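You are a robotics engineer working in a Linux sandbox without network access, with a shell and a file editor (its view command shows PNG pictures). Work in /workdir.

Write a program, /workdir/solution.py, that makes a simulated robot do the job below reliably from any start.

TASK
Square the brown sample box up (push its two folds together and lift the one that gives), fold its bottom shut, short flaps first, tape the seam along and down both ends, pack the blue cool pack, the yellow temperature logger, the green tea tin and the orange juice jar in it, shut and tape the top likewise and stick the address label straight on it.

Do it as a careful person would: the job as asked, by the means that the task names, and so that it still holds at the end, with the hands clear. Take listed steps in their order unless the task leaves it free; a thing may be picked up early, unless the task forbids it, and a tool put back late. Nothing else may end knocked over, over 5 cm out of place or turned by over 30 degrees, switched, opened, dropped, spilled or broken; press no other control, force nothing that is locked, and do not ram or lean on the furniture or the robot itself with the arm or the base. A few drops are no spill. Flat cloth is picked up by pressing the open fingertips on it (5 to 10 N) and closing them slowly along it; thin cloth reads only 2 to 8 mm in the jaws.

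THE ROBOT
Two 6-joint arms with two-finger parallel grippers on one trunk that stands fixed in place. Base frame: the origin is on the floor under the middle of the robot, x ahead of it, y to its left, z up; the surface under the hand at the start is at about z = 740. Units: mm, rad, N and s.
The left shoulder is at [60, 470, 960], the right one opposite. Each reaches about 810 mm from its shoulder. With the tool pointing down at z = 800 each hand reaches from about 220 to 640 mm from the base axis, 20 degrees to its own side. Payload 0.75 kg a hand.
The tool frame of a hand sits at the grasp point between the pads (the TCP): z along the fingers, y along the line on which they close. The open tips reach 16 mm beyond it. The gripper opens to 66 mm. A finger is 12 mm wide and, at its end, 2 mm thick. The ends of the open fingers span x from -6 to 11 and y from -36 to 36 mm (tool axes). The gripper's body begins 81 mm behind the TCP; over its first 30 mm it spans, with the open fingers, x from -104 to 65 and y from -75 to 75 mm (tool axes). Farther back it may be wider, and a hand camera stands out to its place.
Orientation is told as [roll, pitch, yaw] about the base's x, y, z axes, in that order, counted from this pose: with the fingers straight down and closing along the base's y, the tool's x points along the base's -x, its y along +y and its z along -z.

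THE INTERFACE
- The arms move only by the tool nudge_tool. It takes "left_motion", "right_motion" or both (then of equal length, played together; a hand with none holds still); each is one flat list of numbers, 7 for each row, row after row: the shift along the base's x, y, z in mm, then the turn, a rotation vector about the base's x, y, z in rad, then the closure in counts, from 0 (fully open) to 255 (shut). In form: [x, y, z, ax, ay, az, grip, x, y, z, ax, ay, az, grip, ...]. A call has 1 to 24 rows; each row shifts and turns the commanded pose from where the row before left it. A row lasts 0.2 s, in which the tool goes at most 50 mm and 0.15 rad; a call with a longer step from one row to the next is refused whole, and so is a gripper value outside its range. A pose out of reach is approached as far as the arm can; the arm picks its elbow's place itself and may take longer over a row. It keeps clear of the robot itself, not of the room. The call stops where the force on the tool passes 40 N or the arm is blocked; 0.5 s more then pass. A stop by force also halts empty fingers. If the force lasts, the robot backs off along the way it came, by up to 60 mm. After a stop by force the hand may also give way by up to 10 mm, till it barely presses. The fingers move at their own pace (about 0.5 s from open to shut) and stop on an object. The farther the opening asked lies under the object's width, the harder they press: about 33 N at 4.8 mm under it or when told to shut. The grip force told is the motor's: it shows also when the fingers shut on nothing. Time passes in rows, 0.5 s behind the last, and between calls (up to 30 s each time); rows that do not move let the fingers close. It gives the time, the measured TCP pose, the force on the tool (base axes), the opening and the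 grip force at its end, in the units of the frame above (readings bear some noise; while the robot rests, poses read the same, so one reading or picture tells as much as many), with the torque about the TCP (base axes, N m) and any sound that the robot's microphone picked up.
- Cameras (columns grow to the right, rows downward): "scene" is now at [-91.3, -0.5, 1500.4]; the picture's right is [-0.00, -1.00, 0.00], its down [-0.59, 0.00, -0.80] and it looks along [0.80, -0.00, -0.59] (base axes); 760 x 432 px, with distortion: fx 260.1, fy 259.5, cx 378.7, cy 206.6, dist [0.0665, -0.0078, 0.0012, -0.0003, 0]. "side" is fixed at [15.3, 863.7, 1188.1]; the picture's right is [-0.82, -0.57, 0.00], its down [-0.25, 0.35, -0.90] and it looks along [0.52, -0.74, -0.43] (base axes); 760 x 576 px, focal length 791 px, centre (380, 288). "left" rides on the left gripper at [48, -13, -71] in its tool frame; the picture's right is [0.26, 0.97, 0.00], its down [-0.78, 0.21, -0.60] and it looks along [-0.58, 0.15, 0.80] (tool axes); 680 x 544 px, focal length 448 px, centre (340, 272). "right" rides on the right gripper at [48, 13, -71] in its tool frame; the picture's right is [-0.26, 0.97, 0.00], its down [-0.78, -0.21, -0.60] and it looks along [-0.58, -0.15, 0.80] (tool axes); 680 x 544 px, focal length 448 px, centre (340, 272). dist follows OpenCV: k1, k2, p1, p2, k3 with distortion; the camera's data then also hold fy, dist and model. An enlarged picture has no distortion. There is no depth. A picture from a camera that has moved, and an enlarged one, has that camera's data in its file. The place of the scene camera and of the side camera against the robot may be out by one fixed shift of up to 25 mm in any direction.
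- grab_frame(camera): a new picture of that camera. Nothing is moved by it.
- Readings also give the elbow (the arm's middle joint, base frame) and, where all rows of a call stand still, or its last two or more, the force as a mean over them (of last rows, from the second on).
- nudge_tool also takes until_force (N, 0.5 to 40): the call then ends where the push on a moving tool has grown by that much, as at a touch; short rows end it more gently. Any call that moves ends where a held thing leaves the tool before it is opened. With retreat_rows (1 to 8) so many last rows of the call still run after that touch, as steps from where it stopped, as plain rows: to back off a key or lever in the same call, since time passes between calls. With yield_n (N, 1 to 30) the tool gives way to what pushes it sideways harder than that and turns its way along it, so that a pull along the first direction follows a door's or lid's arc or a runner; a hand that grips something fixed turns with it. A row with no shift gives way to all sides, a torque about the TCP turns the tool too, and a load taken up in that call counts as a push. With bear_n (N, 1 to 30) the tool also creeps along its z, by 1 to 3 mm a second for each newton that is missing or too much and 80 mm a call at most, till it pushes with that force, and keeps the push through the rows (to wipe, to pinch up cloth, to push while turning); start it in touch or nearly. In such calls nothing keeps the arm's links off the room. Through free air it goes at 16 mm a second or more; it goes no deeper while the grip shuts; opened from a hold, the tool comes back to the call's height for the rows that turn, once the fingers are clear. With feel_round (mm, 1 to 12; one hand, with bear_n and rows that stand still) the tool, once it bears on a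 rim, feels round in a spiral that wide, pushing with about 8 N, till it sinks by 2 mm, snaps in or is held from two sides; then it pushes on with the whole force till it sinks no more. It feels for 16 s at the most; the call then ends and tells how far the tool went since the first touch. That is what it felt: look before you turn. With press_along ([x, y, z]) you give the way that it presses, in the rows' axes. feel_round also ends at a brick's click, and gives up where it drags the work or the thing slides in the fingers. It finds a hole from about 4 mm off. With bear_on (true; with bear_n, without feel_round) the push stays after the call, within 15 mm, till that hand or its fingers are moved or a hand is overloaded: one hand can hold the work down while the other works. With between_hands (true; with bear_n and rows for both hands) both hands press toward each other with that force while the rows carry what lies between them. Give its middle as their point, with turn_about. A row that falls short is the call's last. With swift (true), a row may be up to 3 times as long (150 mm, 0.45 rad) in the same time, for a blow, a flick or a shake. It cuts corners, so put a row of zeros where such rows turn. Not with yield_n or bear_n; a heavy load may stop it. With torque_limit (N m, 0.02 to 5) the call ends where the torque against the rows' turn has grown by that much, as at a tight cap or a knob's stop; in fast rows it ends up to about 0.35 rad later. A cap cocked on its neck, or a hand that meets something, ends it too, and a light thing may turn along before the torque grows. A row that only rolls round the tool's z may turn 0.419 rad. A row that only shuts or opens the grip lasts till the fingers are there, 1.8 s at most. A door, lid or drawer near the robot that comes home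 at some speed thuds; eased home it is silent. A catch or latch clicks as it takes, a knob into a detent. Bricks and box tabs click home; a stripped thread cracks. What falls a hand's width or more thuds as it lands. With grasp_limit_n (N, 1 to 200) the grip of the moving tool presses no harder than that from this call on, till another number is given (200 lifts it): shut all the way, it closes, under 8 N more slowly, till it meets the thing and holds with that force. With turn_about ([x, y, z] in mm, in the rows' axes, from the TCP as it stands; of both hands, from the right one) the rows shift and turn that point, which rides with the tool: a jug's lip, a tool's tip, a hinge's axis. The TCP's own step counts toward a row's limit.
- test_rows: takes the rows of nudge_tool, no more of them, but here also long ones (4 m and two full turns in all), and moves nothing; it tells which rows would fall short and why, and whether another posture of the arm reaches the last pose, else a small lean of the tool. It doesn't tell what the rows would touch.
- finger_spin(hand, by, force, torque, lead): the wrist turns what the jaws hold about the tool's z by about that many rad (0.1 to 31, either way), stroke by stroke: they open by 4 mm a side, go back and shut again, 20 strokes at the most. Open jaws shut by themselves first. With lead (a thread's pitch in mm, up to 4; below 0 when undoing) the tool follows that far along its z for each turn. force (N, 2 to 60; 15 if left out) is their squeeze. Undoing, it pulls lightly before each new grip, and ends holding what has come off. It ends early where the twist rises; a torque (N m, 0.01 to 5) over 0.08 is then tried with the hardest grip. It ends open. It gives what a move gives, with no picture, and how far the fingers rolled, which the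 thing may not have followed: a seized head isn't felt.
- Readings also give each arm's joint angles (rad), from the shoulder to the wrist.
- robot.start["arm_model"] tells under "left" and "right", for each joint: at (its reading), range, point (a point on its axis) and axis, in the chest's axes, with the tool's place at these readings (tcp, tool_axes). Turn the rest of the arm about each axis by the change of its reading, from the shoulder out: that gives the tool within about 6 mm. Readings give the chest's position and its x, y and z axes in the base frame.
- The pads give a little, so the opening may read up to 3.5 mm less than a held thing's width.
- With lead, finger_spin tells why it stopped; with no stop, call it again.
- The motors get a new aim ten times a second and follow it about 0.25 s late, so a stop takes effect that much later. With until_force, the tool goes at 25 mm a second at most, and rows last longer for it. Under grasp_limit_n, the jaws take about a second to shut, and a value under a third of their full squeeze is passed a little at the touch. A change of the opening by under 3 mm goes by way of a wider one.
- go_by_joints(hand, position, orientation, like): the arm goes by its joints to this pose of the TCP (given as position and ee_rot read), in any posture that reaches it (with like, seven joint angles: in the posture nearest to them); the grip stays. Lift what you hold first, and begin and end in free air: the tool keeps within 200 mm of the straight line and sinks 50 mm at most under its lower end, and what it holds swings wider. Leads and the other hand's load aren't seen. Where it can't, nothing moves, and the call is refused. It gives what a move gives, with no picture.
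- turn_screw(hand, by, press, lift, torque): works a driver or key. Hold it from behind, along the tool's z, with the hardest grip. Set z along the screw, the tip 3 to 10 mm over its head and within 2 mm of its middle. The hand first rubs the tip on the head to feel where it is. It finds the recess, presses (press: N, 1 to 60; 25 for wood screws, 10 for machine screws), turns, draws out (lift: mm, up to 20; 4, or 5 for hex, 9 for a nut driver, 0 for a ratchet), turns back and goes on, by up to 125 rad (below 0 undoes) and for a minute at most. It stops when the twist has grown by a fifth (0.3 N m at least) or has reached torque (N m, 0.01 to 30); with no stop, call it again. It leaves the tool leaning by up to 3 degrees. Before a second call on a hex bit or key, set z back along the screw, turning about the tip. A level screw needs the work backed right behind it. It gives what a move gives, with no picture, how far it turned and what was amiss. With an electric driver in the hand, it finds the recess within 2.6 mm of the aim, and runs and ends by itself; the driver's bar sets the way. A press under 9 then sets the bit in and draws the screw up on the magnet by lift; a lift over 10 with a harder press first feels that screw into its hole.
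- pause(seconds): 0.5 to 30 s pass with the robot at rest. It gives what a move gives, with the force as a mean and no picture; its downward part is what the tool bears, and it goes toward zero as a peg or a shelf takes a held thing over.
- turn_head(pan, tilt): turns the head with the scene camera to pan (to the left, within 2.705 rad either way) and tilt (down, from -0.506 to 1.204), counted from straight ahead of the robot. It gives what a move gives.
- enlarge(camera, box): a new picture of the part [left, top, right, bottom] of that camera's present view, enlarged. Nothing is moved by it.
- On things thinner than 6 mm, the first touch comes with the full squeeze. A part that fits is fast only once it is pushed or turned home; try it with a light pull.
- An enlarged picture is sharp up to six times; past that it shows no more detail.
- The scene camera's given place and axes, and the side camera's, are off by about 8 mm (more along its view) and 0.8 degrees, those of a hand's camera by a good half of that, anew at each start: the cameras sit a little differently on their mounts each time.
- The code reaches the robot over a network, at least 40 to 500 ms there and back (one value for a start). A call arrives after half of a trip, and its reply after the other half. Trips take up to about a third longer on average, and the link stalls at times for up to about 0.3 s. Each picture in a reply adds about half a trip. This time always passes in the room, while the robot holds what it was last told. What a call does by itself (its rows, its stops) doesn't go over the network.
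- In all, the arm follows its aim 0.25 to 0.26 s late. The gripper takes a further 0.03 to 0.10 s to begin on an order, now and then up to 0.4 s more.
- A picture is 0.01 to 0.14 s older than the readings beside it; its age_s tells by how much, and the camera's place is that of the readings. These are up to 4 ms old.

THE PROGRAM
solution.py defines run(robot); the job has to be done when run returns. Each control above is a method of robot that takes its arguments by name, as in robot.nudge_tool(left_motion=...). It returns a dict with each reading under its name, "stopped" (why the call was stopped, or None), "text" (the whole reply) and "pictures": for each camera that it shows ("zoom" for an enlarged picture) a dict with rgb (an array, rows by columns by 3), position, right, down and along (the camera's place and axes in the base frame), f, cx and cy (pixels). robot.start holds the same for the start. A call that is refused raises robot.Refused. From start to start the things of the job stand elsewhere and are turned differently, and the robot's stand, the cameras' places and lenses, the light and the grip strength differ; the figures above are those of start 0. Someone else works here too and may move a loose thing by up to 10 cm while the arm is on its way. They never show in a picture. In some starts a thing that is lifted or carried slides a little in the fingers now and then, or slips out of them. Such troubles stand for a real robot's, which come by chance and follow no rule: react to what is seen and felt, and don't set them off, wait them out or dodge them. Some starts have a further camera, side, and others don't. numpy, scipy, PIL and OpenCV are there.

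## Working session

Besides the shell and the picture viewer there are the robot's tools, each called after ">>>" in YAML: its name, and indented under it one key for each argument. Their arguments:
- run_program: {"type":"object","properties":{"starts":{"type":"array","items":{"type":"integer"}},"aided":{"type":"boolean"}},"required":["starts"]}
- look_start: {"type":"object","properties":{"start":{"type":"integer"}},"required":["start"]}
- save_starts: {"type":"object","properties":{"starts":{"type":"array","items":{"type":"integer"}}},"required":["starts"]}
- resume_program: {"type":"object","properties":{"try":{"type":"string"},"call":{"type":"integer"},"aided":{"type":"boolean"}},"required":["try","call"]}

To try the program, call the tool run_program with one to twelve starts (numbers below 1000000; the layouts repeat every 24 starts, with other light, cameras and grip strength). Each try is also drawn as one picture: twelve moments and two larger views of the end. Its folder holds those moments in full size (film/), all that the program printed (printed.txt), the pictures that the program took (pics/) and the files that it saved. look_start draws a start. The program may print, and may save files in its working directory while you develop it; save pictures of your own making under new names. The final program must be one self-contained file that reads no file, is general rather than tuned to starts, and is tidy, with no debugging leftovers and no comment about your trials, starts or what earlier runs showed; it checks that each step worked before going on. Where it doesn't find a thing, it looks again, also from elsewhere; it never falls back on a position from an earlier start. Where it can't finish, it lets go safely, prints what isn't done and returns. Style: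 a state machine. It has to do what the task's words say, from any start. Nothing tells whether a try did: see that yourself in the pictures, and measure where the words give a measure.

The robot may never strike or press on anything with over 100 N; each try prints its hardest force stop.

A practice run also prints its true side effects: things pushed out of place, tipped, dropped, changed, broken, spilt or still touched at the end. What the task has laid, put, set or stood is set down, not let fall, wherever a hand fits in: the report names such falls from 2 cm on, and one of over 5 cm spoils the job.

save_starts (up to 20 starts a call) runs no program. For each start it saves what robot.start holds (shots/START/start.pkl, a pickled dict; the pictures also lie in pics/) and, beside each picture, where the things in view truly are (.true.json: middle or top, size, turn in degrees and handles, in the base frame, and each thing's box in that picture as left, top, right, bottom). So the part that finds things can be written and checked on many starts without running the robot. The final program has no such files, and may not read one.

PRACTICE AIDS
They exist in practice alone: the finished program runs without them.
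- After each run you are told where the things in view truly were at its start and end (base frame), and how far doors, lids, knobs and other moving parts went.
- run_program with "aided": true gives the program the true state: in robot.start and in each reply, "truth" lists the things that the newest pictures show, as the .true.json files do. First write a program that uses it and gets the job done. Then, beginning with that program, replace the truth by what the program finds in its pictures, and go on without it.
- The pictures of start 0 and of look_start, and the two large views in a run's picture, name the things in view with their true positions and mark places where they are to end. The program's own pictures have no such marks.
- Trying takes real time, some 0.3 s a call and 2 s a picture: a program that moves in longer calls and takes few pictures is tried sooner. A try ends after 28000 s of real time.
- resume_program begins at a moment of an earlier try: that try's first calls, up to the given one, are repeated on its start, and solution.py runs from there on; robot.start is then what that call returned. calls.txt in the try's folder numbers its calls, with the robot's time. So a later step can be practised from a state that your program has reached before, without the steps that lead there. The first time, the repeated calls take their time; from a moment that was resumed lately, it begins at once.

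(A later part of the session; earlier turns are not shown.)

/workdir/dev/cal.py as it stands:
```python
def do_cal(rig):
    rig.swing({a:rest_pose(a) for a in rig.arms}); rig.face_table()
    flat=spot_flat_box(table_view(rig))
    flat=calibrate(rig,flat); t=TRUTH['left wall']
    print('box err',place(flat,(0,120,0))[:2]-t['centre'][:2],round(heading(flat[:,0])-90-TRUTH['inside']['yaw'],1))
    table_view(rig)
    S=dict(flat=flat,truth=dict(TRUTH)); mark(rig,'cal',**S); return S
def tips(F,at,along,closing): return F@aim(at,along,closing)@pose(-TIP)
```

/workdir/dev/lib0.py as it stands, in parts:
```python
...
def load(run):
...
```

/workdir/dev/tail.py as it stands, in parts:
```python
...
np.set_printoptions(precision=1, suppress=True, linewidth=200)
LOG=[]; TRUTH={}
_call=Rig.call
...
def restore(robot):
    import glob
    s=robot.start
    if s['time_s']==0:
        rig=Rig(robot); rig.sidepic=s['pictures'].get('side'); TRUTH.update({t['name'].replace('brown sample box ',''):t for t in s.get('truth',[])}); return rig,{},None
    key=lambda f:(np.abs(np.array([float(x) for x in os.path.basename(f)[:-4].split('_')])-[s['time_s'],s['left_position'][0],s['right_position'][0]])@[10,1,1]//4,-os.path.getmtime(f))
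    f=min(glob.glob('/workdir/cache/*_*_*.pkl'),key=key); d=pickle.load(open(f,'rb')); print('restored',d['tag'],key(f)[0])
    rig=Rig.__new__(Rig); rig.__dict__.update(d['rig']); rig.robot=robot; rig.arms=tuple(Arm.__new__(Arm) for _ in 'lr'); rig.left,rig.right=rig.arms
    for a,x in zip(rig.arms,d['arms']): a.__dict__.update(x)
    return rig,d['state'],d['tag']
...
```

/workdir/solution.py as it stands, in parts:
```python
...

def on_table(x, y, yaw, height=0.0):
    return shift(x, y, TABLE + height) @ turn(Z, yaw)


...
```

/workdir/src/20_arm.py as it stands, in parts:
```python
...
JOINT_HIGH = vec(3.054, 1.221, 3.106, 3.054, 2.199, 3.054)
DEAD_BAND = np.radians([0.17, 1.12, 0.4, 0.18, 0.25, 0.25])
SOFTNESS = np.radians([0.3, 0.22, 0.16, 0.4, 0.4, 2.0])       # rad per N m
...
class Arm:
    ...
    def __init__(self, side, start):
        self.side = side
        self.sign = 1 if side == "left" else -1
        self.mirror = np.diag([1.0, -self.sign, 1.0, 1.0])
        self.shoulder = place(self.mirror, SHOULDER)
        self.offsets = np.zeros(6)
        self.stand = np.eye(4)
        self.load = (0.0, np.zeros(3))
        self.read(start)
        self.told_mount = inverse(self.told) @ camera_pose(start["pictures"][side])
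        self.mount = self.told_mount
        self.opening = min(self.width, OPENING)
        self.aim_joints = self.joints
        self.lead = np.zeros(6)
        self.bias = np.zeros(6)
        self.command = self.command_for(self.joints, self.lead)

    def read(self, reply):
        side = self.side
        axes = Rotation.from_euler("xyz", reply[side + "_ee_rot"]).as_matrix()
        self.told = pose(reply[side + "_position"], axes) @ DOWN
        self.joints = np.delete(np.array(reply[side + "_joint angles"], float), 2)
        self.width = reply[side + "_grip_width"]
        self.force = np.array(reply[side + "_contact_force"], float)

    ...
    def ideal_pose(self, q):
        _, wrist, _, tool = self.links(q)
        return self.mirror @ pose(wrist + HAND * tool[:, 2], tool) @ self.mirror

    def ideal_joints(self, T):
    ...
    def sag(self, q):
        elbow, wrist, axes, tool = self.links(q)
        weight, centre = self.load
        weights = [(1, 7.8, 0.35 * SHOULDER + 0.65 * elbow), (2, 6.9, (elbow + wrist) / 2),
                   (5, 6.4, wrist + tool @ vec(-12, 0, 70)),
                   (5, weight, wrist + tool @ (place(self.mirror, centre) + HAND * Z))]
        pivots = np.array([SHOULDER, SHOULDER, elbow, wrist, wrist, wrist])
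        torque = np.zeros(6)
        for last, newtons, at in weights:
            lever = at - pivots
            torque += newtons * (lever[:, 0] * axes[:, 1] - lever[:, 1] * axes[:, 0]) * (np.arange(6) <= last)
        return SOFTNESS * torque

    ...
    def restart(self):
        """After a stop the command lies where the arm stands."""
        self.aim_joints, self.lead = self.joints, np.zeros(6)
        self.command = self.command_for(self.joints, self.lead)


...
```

>>> run_program:
  starts: [3]
  aided: true

```text
start 3: the program ran to its end; ended at 1 s after 1 calls; force stops 0; side effects: none; picture: runs/008_start3/film.png
truly, at the start (base frame, mm): brown sample box middle [415.0, 170.0, 742.0], turned -90.0 degrees; blue cool pack middle [585.0, 454.0, 752.0], turned 176.0 degrees; brown sample box inside top [370.0, 170.0, 828.0], turned -90.0 degrees; yellow temperature logger middle [416.0, 466.0, 750.0], turned -163.0 degrees; green tea tin middle [301.0, 328.0, 760.0], turned 100.0 degrees; orange juice jar middle [407.0, 358.0, 770.0], turned 14.0 degrees; address label middle [410.0, -390.0, 815.0], turned -90.0 degrees; brown sample box back bottom flap middle [321.0, 0.0, 752.0], turned to 0.0 degrees (shut 90.0, open 0.0); brown sample box back wall middle [415.0, 0.0, 752.0], turned to 178.0 degrees (shut 90.0, open 0.0); brown sample box back top flap middle [509.0, 0.0, 752.0], turned to 0.0 degrees (shut 90.0, open 0.0); brown sample box front bottom flap middle [321.0, 170.0, 742.0], turned to 0.0 degrees (shut 90.0, open 0.0); brown sample box left bottom flap middle [325.0, 205.0, 749.0], turned to 0.0 degrees (shut 90.0, open 0.0); brown sample box left wall middle [415.0, 205.0, 749.0], turned to 2.0 degrees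 (shut 90.0, open 0.0); red tape gun middle [424.0, -233.0, 769.0], turned 5.0 degrees; brown sample box front top flap middle [509.0, 170.0, 742.0], turned to 0.0 degrees (shut 90.0, open 0.0); brown sample box left top flap middle [505.0, 205.0, 749.0], turned to 0.0 degrees (shut 90.0, open 0.0)
truly, at the end (base frame, mm): brown sample box middle [415.0, 170.0, 742.0], turned -90.0 degrees; blue cool pack middle [585.0, 454.0, 752.0], turned 176.0 degrees; brown sample box inside top [370.0, 170.0, 828.0], turned -90.0 degrees; yellow temperature logger middle [416.0, 466.0, 750.0], turned -163.0 degrees; green tea tin middle [301.0, 328.0, 760.0], turned 100.0 degrees; orange juice jar middle [407.0, 358.0, 770.0], turned 14.0 degrees; address label middle [410.0, -390.0, 815.0], turned -90.0 degrees; brown sample box back bottom flap middle [321.0, 0.0, 752.0], turned to 0.0 degrees (shut 90.0, open 0.0); brown sample box back wall middle [415.0, 0.0, 752.0], turned to 178.0 degrees (shut 90.0, open 0.0); brown sample box back top flap middle [509.0, 0.0, 752.0], turned to 0.0 degrees (shut 90.0, open 0.0); brown sample box front bottom flap middle [321.0, 170.0, 742.0], turned to 0.0 degrees (shut 90.0, open 0.0); brown sample box left bottom flap middle [325.0, 205.0, 749.0], turned to 0.0 degrees (shut 90.0, open 0.0); brown sample box left wall middle [415.0, 205.0, 749.0], turned to 2.0 degrees (shut 90.0, open 0.0); red tape gun middle [424.0, -233.0, 769.0], turned 5.0 degrees; brown sample box front top flap middle [509.0, 170.0, 742.0], turned to 0.0 degrees (shut 90.0, open 0.0); brown sample box left top flap middle [505.0, 205.0, 749.0], turned to 0.0 degrees (shut 90.0, open 0.0)
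truly, parts that move: brown sample box back bottom flap turns from 90 (shut) to 0 (open) degrees: 0 at the start, 0 to 0 on the way, 0 at the end; brown sample box back wall turns from 90 (shut) to 0 (open) degrees: 178 at the start, 178 to 178 on the way, 178 at the end; brown sample box back top flap turns from 90 (shut) to 0 (open) degrees: 0 at the start, 0 to 0 on the way, 0 at the end; brown sample box front bottom flap turns from 90 (shut) to 0 (open) degrees: 0 at the start, 0 to 0 on the way, 0 at the end; brown sample box left bottom flap turns from 90 (shut) to 0 (open) degrees: 0 at the start, 0 to 0 on the way, 0 at the end; brown sample box left wall turns from 90 (shut) to 0 (open) degrees: 2 at the start, 2 to 2 on the way, 2 at the end; brown sample box front top flap turns from 90 (shut) to 0 (open) degrees: 0 at the start, 0 to 0 on the way, 0 at the end; brown sample box left top flap turns from 90 (shut) to 0 (open) degrees: 0 at the start, 0 to 0 on the way, 0 at the end
  ! 1 ['right hand out of reach, approached as far as the arm can: row 1 (row 1: the arm is stretched; short by 13.0 mm and 0.105 rad)']
Traceback (most recent call last):
  File "solution.py", line 692, in run
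    try: main(rig,state,tag)
         ~~~~^^^^^^^^^^^^^^^
  File "solution.py", line 705, in main
    if not tag: S=do_cal(rig)
                  ~~~~~~^^^^^
  File "solution.py", line 697, in do_cal
    rig.swing({a:rest_pose(a) for a in rig.arms}); rig.face_table()
    ~~~~~~~~~^^^^^^^^^^^^^^^^^^^^^^^^^^^^^^^^^^^^
  File "solution.py", line 317, in swing
    self.play(tracks, True)
    ~~~~~~~~~^^^^^^^^^^^^^^
  File "solution.py", line 276, in play
    raise Trouble("the arm was stopped: %s" % (reply["stopped"] or "out of reach"))
<run_path>.Trouble: the arm was stopped: out of reach

real 1 cpu 1
```

```bash
cd /workdir; python3 - <<'E'
import pickle,numpy as np
np.set_printoptions(precision=3,suppress=True)
L=pickle.load(open('runs/008_start3/log.pkl','rb'))
print(np.reshape(L[0][2]['right_motion'],(-1,7))[:2],L[0][3]['right_joint angles'],L[0][3]['stopped'])
print([pickle.load(open(f'shots/{i}/start.pkl','rb'))['right_joint angles'][3] for i in range(24)], pickle.load(open(f'shots/3/start.pkl','rb'))['right_joint angles'])
L=pickle.load(open('runs/004_start3/log.pkl','rb'))
for i in (16,27): print(L[i][3]['right_joint angles'],len(L[i][2]['right_motion'])/7)
E
```

```text
[[15.083 -1.174 10.965 -0.095  0.1   -0.056  0.773]
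 [ 9.477 -7.343 14.154 -0.089  0.108 -0.051  0.773]] [1.009, 0.962, 0.0, 0.3, 0.005, 1.92, 1.021] None
[0.942, 0.759, 0.979, 0.546, 0.757, 0.918, 1.138, 0.824, 0.675, 1.072, 1.183, 0.625, 1.018, 0.853, 0.22, 0.737, 0.518, 0.785, 1.08, 0.278, 0.963, 0.92, 1.815, 0.808] [1.016, 0.848, 0.0, 0.546, 0.0, 1.763, 1.012]
[0.41, 1.171, 0.0, 0.243, 0.19, 2.084, 0.478] 8.0
[1.105, 0.949, 0.0, 0.265, -0.028, 1.892, 0.841] 3.0
```

```bash
cd /workdir; sed -i 's/return SOFTNESS \* torque$/return SOFTNESS * torque \/ 1000/' src/20_arm.py
cat > dry.py <<'E'
#!/usr/bin/env python3
"""dry.py START [checkpoint-tag]: runs solution.py (dev build) on a purely kinematic stand-in, to catch slips and reach problems."""
import sys,os,pickle,glob,json,runpy,numpy as np
from scipy.spatial.transform import Rotation
os.makedirs('/tmp/dry',exist_ok=True); os.chdir('/tmp/dry')
G={}; exec(compile(open('/workdir/solution.py').read(),'/workdir/solution.py','exec'),G)
st=int(sys.argv[1]); tag=sys.argv[2] if len(sys.argv)>2 else None
class Fake:
    class Refused(Exception): pass
    def __init__(s):
        s.start=pickle.load(open(f'/workdir/shots/{st%24}/start.pkl','rb')); s.r=dict(s.start); s.A={h:G['Arm'](h,s.start) for h in('left','right')}; s.c={h:a.command for h,a in s.A.items()}
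        s.truth=[t for f in glob.glob(f'/workdir/shots/{st%24}/pics/*.true.json') for t in json.load(open(f))['things']]; s.start['truth']=s.truth
    def rep(s,p={}): return dict(s.r,pictures=p,text='time',stopped=None,truth=s.truth)
    def nudge_tool(s,**k):
        for h,a in s.A.items():
            if h+'_motion' not in k: continue
            rows=np.reshape(k[h+'_motion'],(-1,7)); assert len(rows)<=24; n=len(rows); q0=a.ideal_joints(s.c[h])
            for w in rows:
                assert np.linalg.norm(w[:3])<=50 and np.linalg.norm(w[3:6])<=.15
                s.c[h]=G['stepped'](s.c[h],w[:6]); q=a.ideal_joints(s.c[h])
                if abs(q-q0).max()>.45: print('JUMP',h,q0,q)
                q0=q; q=q+a.sag(q); a.joints=np.clip(a.joints,q-G['DEAD_BAND'],q+G['DEAD_BAND'])
            T=a.ideal_pose(a.joints); s.r[h+'_position']=list(T[:3,3]); s.r[h+'_ee_rot']=list(Rotation.from_matrix((T@G['DOWN'])[:3,:3]).as_euler('xyz')); s.r[h+'_joint angles']=list(np.insert(a.joints,2,0)); s.r[h+'_grip_width']=66*(1-w[6]/255)
        s.r['time_s']+=n*.2+.8; return s.rep()
    def grab_frame(s,camera): return s.rep({camera:s.start['pictures'][camera]})
    def enlarge(s,camera,box): return s.rep({'zoom':s.start['pictures'][camera]})
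    def __getattr__(s,n): return lambda **k:s.rep()
r=Fake(); G['keep']=lambda*a:0; G['mark']=lambda rig,tag,**k:print('mark',tag,rig.n,round(rig.t)); G['tr']=lambda*a:0
if os.environ.get('Q','1')=='1': G['show']=lambda*a:0
rig,S,_=G['restore'](r); rig.n=0; rig.t=0
T=G['TRUTH']; flat=G['on_table'](*T['left wall']['centre'][:2],T['inside']['yaw']+90)@G['shift'](0,-120,0)
G['calibrate']=lambda *a:flat; G['spot_flat_box']=lambda *a:flat
if tag:
    for f in sorted(glob.glob('/workdir/cache/*_*_*.pkl'),key=os.path.getmtime,reverse=True):
        d=pickle.load(open(f,'rb'))
        if d['tag']==tag: break
    else: sys.exit('no such checkpoint')
    S=d['state']; rig.__dict__.update(d['rig'])
    for a,x in zip(rig.arms,d['arms']): a.__dict__.update(x); a.bias[:]=0; a.restart(); r.c[a.side]=a.command; r.A[a.side].joints=a.joints
    r.nudge_tool(left_motion=[0]*7,right_motion=[0]*7)
G['DRY']=True
G['main'](rig,S,tag); print('dry ok',rig.n,'calls',round(rig.t),'s')
E
chmod +x dry.py; sed -i 's/^LOG=\[\]; TRUTH={}/LOG=[]; TRUTH={}; DRY=False/' dev/tail.py; ./b dev/cal.py dev/e4.py; ./dry.py 3
```

```text
box err [0. 0.] 0.0
mark cal 5 4
[0. 0. 0. 0. 0. 0.] [0. 0. 0.] [0. 0. 0.]
[0. 0. 0. 0. 0. 0.] [0. 0. 0.] [0. 0. 0.]
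mark sq 18 22
dry ok 26 calls 28 s
```

```bash
cd /workdir; ls; wc -l src/* dev/*
```

```text
b
cache
dev
dry.py
mont.py
pics
runs
shots
solution.py
src
start0
v
  103 src/10_geometry.py
  251 src/20_arm.py
  127 src/30_vision.py
  155 src/40_calibrate.py
   12 dev/a1.py
   50 dev/a2.py
   44 dev/a3.py
   34 dev/a4.py
   19 dev/a5.py
   12 dev/a6.py
   12 dev/a7.py
   31 dev/a8.py
   27 dev/a9.py
   65 dev/base0.py
    8 dev/cal.py
   18 dev/e1.py
   23 dev/e2.py
   16 dev/e3.py
   21 dev/e4.py
   24 dev/kin0.py
  656 dev/lib.py
  125 dev/lib0.py
   14 dev/off.py
   53 dev/tail.py
   36 dev/vis0.py
 1936 total
```

```bash
cd /workdir; cat src/10_geometry.py src/20_arm.py
```

```text
"""Makes up the brown sample box, packs it, tapes it shut and labels it.

Lengths are in mm, angles in degrees unless they belong to joints, poses are 4 x 4 matrices.
"""
import itertools

import cv2
import numpy as np
from scipy import ndimage
from scipy.optimize import least_squares
from scipy.spatial.transform import Rotation

# ---------------------------------------------------------------- geometry

X, Y, Z = np.eye(3)
TABLE = 740.0


class Trouble(Exception):
    """A step did not work out."""


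def vec(*values):
    return np.array(values, float)


def unit(v):
    return np.asarray(v, float) / np.linalg.norm(v)


def pose(position=(0, 0, 0), axes=np.eye(3)):
    T = np.eye(4)
    T[:3, :3], T[:3, 3] = axes, position
    return T


def shift(x, y, z):
    return pose((x, y, z))


def spin(rotvec):
    return cv2.Rodrigues(np.asarray(rotvec, float))[0]


def rotvec_of(axes):
    return Rotation.from_matrix(axes).as_rotvec()


def turn(axis, degrees, about=(0, 0, 0)):
    R = spin(unit(axis) * np.radians(degrees))
    return pose(np.asarray(about) - R @ about, R)


def twist(six):
    """The pose given by a shift and a rotation vector in degrees."""
    return pose(six[:3], spin(np.radians(six[3:6])))


def inverse(T):
    return pose(-T[:3, :3].T @ T[:3, 3], T[:3, :3].T)


def place(T, points):
    return np.asarray(points, float) @ T[:3, :3].T + T[:3, 3]


def step(A, B):
    """The shift and the rotation vector (rad), in base axes, that lead from A to B."""
    return np.r_[B[:3, 3] - A[:3, 3], rotvec_of(B[:3, :3] @ A[:3, :3].T)]


def stepped(A, six):
    return pose(A[:3, 3] + six[:3], spin(six[3:]) @ A[:3, :3])


def aim(position, along, closing):
    """The tool pose with the fingers pointing `along` and the tool's y nearest to `closing`."""
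    z = unit(along)
    x = unit(np.cross(closing, z))
    return pose(position, np.column_stack([x, np.cross(z, x), z]))


def on_table(x, y, yaw, height=0.0):
    return shift(x, y, TABLE + height) @ turn(Z, yaw)


def heading(v):
    return np.degrees(np.arctan2(v[1], v[0]))


def wrap(degrees, period=360.0):
    return (degrees + period / 2) % period - period / 2


def sin(degrees):
    return np.sin(np.radians(degrees))


def cos(degrees):
    return np.cos(np.radians(degrees))


DOWN = turn(Y, 180)
# ---------------------------------------------------------------- the arms

SHOULDER = vec(60, -470, 960)
UPPER_ARM, UPPER_ARM_BEND, FOREARM, HAND = 305.85, 0.196, 300.0, 199.8
JOINT_LOW = vec(-3.054, -1.815, 0.42, -3.054, -1.832, -3.054)
JOINT_HIGH = vec(3.054, 1.221, 3.106, 3.054, 2.199, 3.054)
DEAD_BAND = np.radians([0.17, 1.12, 0.4, 0.18, 0.25, 0.25])
SOFTNESS = np.radians([0.3, 0.22, 0.16, 0.4, 0.4, 2.0])       # rad per N m
OPENING = 66.0
TIP = vec(4, 0, 16)                                             # middle of the fingertips, tool axes


def about_z(a):
    return np.array([[np.cos(a), -np.sin(a), 0], [np.sin(a), np.cos(a), 0], [0, 0, 1]])


def about_y(a):
    return np.array([[np.cos(a), 0, np.sin(a)], [0, 1, 0], [-np.sin(a), 0, np.cos(a)]])


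class Arm:
    """One arm: its kinematics, how its readings are off, and how its soft joints trail a command."""

    def __init__(self, side, start):
        self.side = side
        self.sign = 1 if side == "left" else -1
        self.mirror = np.diag([1.0, -self.sign, 1.0, 1.0])
        self.shoulder = place(self.mirror, SHOULDER)
        self.offsets = np.zeros(6)
        self.stand = np.eye(4)
        self.load = (0.0, np.zeros(3))
        self.read(start)
        self.told_mount = inverse(self.told) @ camera_pose(start["pictures"][side])
        self.mount = self.told_mount
        self.opening = min(self.width, OPENING)
        self.aim_joints = self.joints
        self.lead = np.zeros(6)
        self.bias = np.zeros(6)
        self.command = self.command_for(self.joints, self.lead)

    def read(self, reply):
        side = self.side
        axes = Rotation.from_euler("xyz", reply[side + "_ee_rot"]).as_matrix()
        self.told = pose(reply[side + "_position"], axes) @ DOWN
        self.joints = np.delete(np.array(reply[side + "_joint angles"], float), 2)
        self.width = reply[side + "_grip_width"]
        self.force = np.array(reply[side + "_contact_force"], float)

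    def set_errors(self, errors):
        """Joint offsets (6), the shoulder's shift and tilt (5), the camera's seat (6)."""
        self.offsets = np.radians(errors[:6])
        self.stand = pose(self.shoulder) @ twist(np.r_[errors[6:11], 0]) @ pose(-self.shoulder)
        self.mount = self.told_mount @ twist(errors[11:17])

    @staticmethod
    def links(q):
        """Elbow, wrist, joint axes and tool axes of a right arm."""
        waist = about_z(q[0])
        fore = waist @ about_y(q[1] + q[2])
        rolled = fore @ about_z(q[3])
        tool = rolled @ about_y(q[4]) @ about_z(q[5])
        elbow = SHOULDER + UPPER_ARM * (waist @ about_y(q[1] + UPPER_ARM_BEND))[:, 2]
        axes = np.array([Z, waist[:, 1], waist[:, 1], fore[:, 2], rolled[:, 1], tool[:, 2]])
        return elbow, elbow + FOREARM * fore[:, 2], axes, tool

    def ideal_pose(self, q):
        _, wrist, _, tool = self.links(q)
        return self.mirror @ pose(wrist + HAND * tool[:, 2], tool) @ self.mirror

    def ideal_joints(self, T):
        T = self.mirror @ T @ self.mirror
        wrist = T[:3, 3] - HAND * T[:3, 2] - SHOULDER
        bend = np.arccos(np.clip((wrist @ wrist - UPPER_ARM ** 2 - FOREARM ** 2) / (2 * UPPER_ARM * FOREARM), -1, 1))
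        waist = np.arctan2(wrist[1], wrist[0])
        lean = (np.arctan2(np.hypot(*wrist[:2]), wrist[2])
                - np.arctan2(FOREARM * np.sin(bend), UPPER_ARM + FOREARM * np.cos(bend)))
        W = (about_z(waist) @ about_y(lean + bend)).T @ T[:3, :3]
        return vec(waist, lean - UPPER_ARM_BEND, bend + UPPER_ARM_BEND, np.arctan2(W[1, 2], W[0, 2]),
                   np.arccos(np.clip(W[2, 2], -1, 1)), np.arctan2(W[2, 1], -W[2, 0]))

    def pose_at(self, q):
        return self.stand @ self.ideal_pose(q + self.offsets)

    def joints_for(self, T):
        return self.ideal_joints(inverse(self.stand) @ T) - self.offsets

    def room(self, T):
        """How far (rad) the joints are from their ends at T; below zero it is out of reach."""
        q = self.joints_for(T)
        return min((q - JOINT_LOW).min(), (JOINT_HIGH - q).min())

    def corrected(self, told, joints):
        return self.pose_at(joints) @ inverse(self.ideal_pose(joints)) @ told

    @property
    def now(self):
        return self.corrected(self.told, self.joints)

    @property
    def goal(self):
        return self.pose_at(self.aim_joints)

    def sag(self, q):
        elbow, wrist, axes, tool = self.links(q)
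        weight, centre = self.load
        weights = [(1, 7.8, 0.35 * SHOULDER + 0.65 * elbow), (2, 6.9, (elbow + wrist) / 2),
                   (5, 6.4, wrist + tool @ vec(-12, 0, 70)),
                   (5, weight, wrist + tool @ (place(self.mirror, centre) + HAND * Z))]
        pivots = np.array([SHOULDER, SHOULDER, elbow, wrist, wrist, wrist])
        torque = np.zeros(6)
        for last, newtons, at in weights:
            lever = at - pivots
            torque += newtons * (lever[:, 0] * axes[:, 1] - lever[:, 1] * axes[:, 0]) * (np.arange(6) <= last)
        return SOFTNESS * torque / 1000

    def command_for(self, q, lead):
        """The command that brings the joints to q in spite of their friction and their load."""
        T = self.ideal_pose(q)
        T = stepped(T, step(self.ideal_pose(q + self.sag(q) - lead), T))
        return pose(T[:3, 3] + self.bias[:3], T[:3, :3] @ spin(self.bias[3:]))

    def learn_bias(self, gain):
        """Takes up what the arm, at rest in free air, is off its aim; gives that in mm and degrees."""
        miss = step(self.told, self.ideal_pose(self.aim_joints))
        self.bias += gain * np.r_[miss[:3], self.told[:3, :3].T @ miss[3:]]
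        return np.linalg.norm(miss[:3]), np.degrees(np.linalg.norm(miss[3:]))

    def row_to(self, q):
        self.lead = np.clip(self.lead + 6 * (q - self.aim_joints), -DEAD_BAND, DEAD_BAND)
        self.aim_joints = q
        row = step(self.command, self.command_for(q, self.lead))
        row /= max(1.0, np.linalg.norm(row[:3]) / 49.5, np.linalg.norm(row[3:]) / 0.149)
        self.command = stepped(self.command, row)
        return [*map(float, row), float(np.clip(255 * (1 - self.opening / OPENING), 0, 255))]

    def restart(self):
        """After a stop the command lies where the arm stands."""
        self.aim_joints, self.lead = self.joints, np.zeros(6)
        self.command = self.command_for(self.joints, self.lead)


class Rig:
    """The robot: moves the arms along true poses and takes pictures with true camera poses."""

    def __init__(self, robot):
        self.robot = robot
        self.left, self.right = Arm("left", robot.start), Arm("right", robot.start)
        self.arms = (self.left, self.right)
        self.head = robot.start["pictures"]["scene"]
        self.head_error = np.eye(4)

    def call(self, name, **arguments):
        reply = getattr(self.robot, name)(**arguments)
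        if "left_position" in reply:
            for arm in self.arms:
                arm.read(reply)
        return reply

    def play(self, tracks, free, **options):
        """Plays a list of joint angles for each arm, one to a row."""
        count = max(map(len, tracks.values()))
        size = -(-count // -(-count // 24))
        for first in range(0, count, size):
            rows = {arm.side + "_motion": [number for i in range(first, min(first + size, count))
                                           for number in arm.row_to(track[min(i, len(track) - 1)])]
                    for arm, track in tracks.items()}
            reply = self.call("nudge_tool", **rows, **options)
            if reply["stopped"] or "out of reach" in reply["text"]:
                for arm in tracks:
                    arm.restart()
                raise Trouble("the arm was stopped: %s" % (reply["stopped"] or "out of reach"))
            if free:
                for arm in tracks:
                    arm.learn_bias(0.6)

    def move(self, paths, speed=120.0, rate=35.0, free=False, rest=1, **options):
        """Moves in straight lines through poses; `paths` maps each arm to a pose or a list of poses.

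        With `free` nothing is touched on the way, so that what an arm is off can be corrected.
        """
        paths = {arm: [arm.goal] + (path if isinstance(path, list) else [path]) for arm, path in paths.items()}
        legs = max(map(len, paths.values())) - 1
        paths = {arm: path + path[-1:] * (legs + 1 - len(path)) for arm, path in paths.items()}
        steps = {arm: [step(a, b) for a, b in zip(path, path[1:])] for arm, path in paths.items()}
        seconds = [max(max(np.linalg.norm(s[i][:3]) / speed, np.degrees(np.linalg.norm(s[i][3:])) / rate, 1e-3)
                       for s in steps.values()) for i in range(legs)]
        seconds = [np.ceil(s / 0.2) * 0.2 if s > 0.15 else s for s in seconds]
        ends = np.r_[0, np.cumsum(seconds)]
        marks = np.interp(np.linspace(0, ends[-1], int(np.ceil(ends[-1] / 0.2 - 1e-6)) + 1)[1:], ends, range(legs + 1))
        tracks = {}
        for arm, path in paths.items():
            poses = [stepped(path[i], steps[arm][i] * (mark - i))
                     for mark, i in zip(marks, np.minimum(marks.astype(int), legs - 1))]
            if min(map(arm.room, poses)) < min(0.0, arm.room(path[0])):
                raise Trouble("the %s arm does not reach" % arm.side)
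            tracks[arm] = [arm.joints_for(T) for T in poses + poses[-1:] * rest]
        self.play(tracks, free, **options)

    def swing(self, goals):
        """Goes by the joints, through free air."""
        tracks = {}
        for arm, T in goals.items():
            if arm.room(T) < 0:
                raise Trouble("the %s arm does not reach" % arm.side)
            fine = np.linspace(arm.aim_joints, arm.joints_for(T), 25)
            poses = [arm.ideal_pose(q) for q in fine]
            rows = np.cumsum([0] + [max(np.linalg.norm(s[:3]) / 42, np.linalg.norm(s[3:]) / 0.135,
                                        np.abs(fine[1] - fine[0]).max() / 0.2, 1e-3)
                                    for s in map(step, poses, poses[1:])])
            marks = np.interp(np.linspace(0, rows[-1], int(np.ceil(rows[-1])) + 1)[1:], rows, np.linspace(0, 1, 25))
            tracks[arm] = [fine[0] + (fine[-1] - fine[0]) * mark for mark in [*marks, 1]]
        self.play(tracks, True)

    def settle(self, *arms, within=1.5):
        """Corrects arms that stand in free air till they are at their goals."""
        for _ in range(4):
            misses = {arm: step(arm.now, arm.goal) for arm in arms}
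            off = [arm for arm, miss in misses.items()
                   if np.linalg.norm(miss[:3]) > within or np.linalg.norm(miss[3:]) > within / 150]
            if not off:
                return
            self.play({arm: [arm.aim_joints] * 2 for arm in off}, True)

    def jaws(self, openings, rows=4, **options):
        for arm, opening in openings.items():
            arm.opening = opening
        self.play({arm: [arm.aim_joints] * rows for arm in openings}, False, **options)

    def hand_view(self, arm):
        picture = self.call("grab_frame", camera=arm.side)["pictures"][arm.side]
        view = View(picture)
        view.joints, view.told = arm.joints, view.pose @ inverse(arm.told_mount)
        view.pose = arm.corrected(view.told, view.joints) @ arm.mount
        return view

    def face_table(self):
        self.call("turn_head", pan=0.0, tilt=0.9)
        self.head = self.call("grab_frame", camera="scene")["pictures"]["scene"]

    def head_view(self, points):
        """An enlarged picture from the head that shows all these points."""
        whole = View(self.head)
        pixels = whole.project(points)
        size = vec(*whole.rgb.shape[1::-1])
        half = size / 2 * min(1.0, (np.ptp(pixels, axis=0) / size).max() * 1.06)
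        middle = np.clip((pixels.min(0) + pixels.max(0)) / 2, half, size - half)
        box = [int(round(v)) for v in (*(middle - half), *(middle + half))]
        view = View(self.call("enlarge", camera="scene", box=box)["pictures"]["zoom"])
        view.told = view.pose
        view.pose = self.head_error @ view.told
        return view
```

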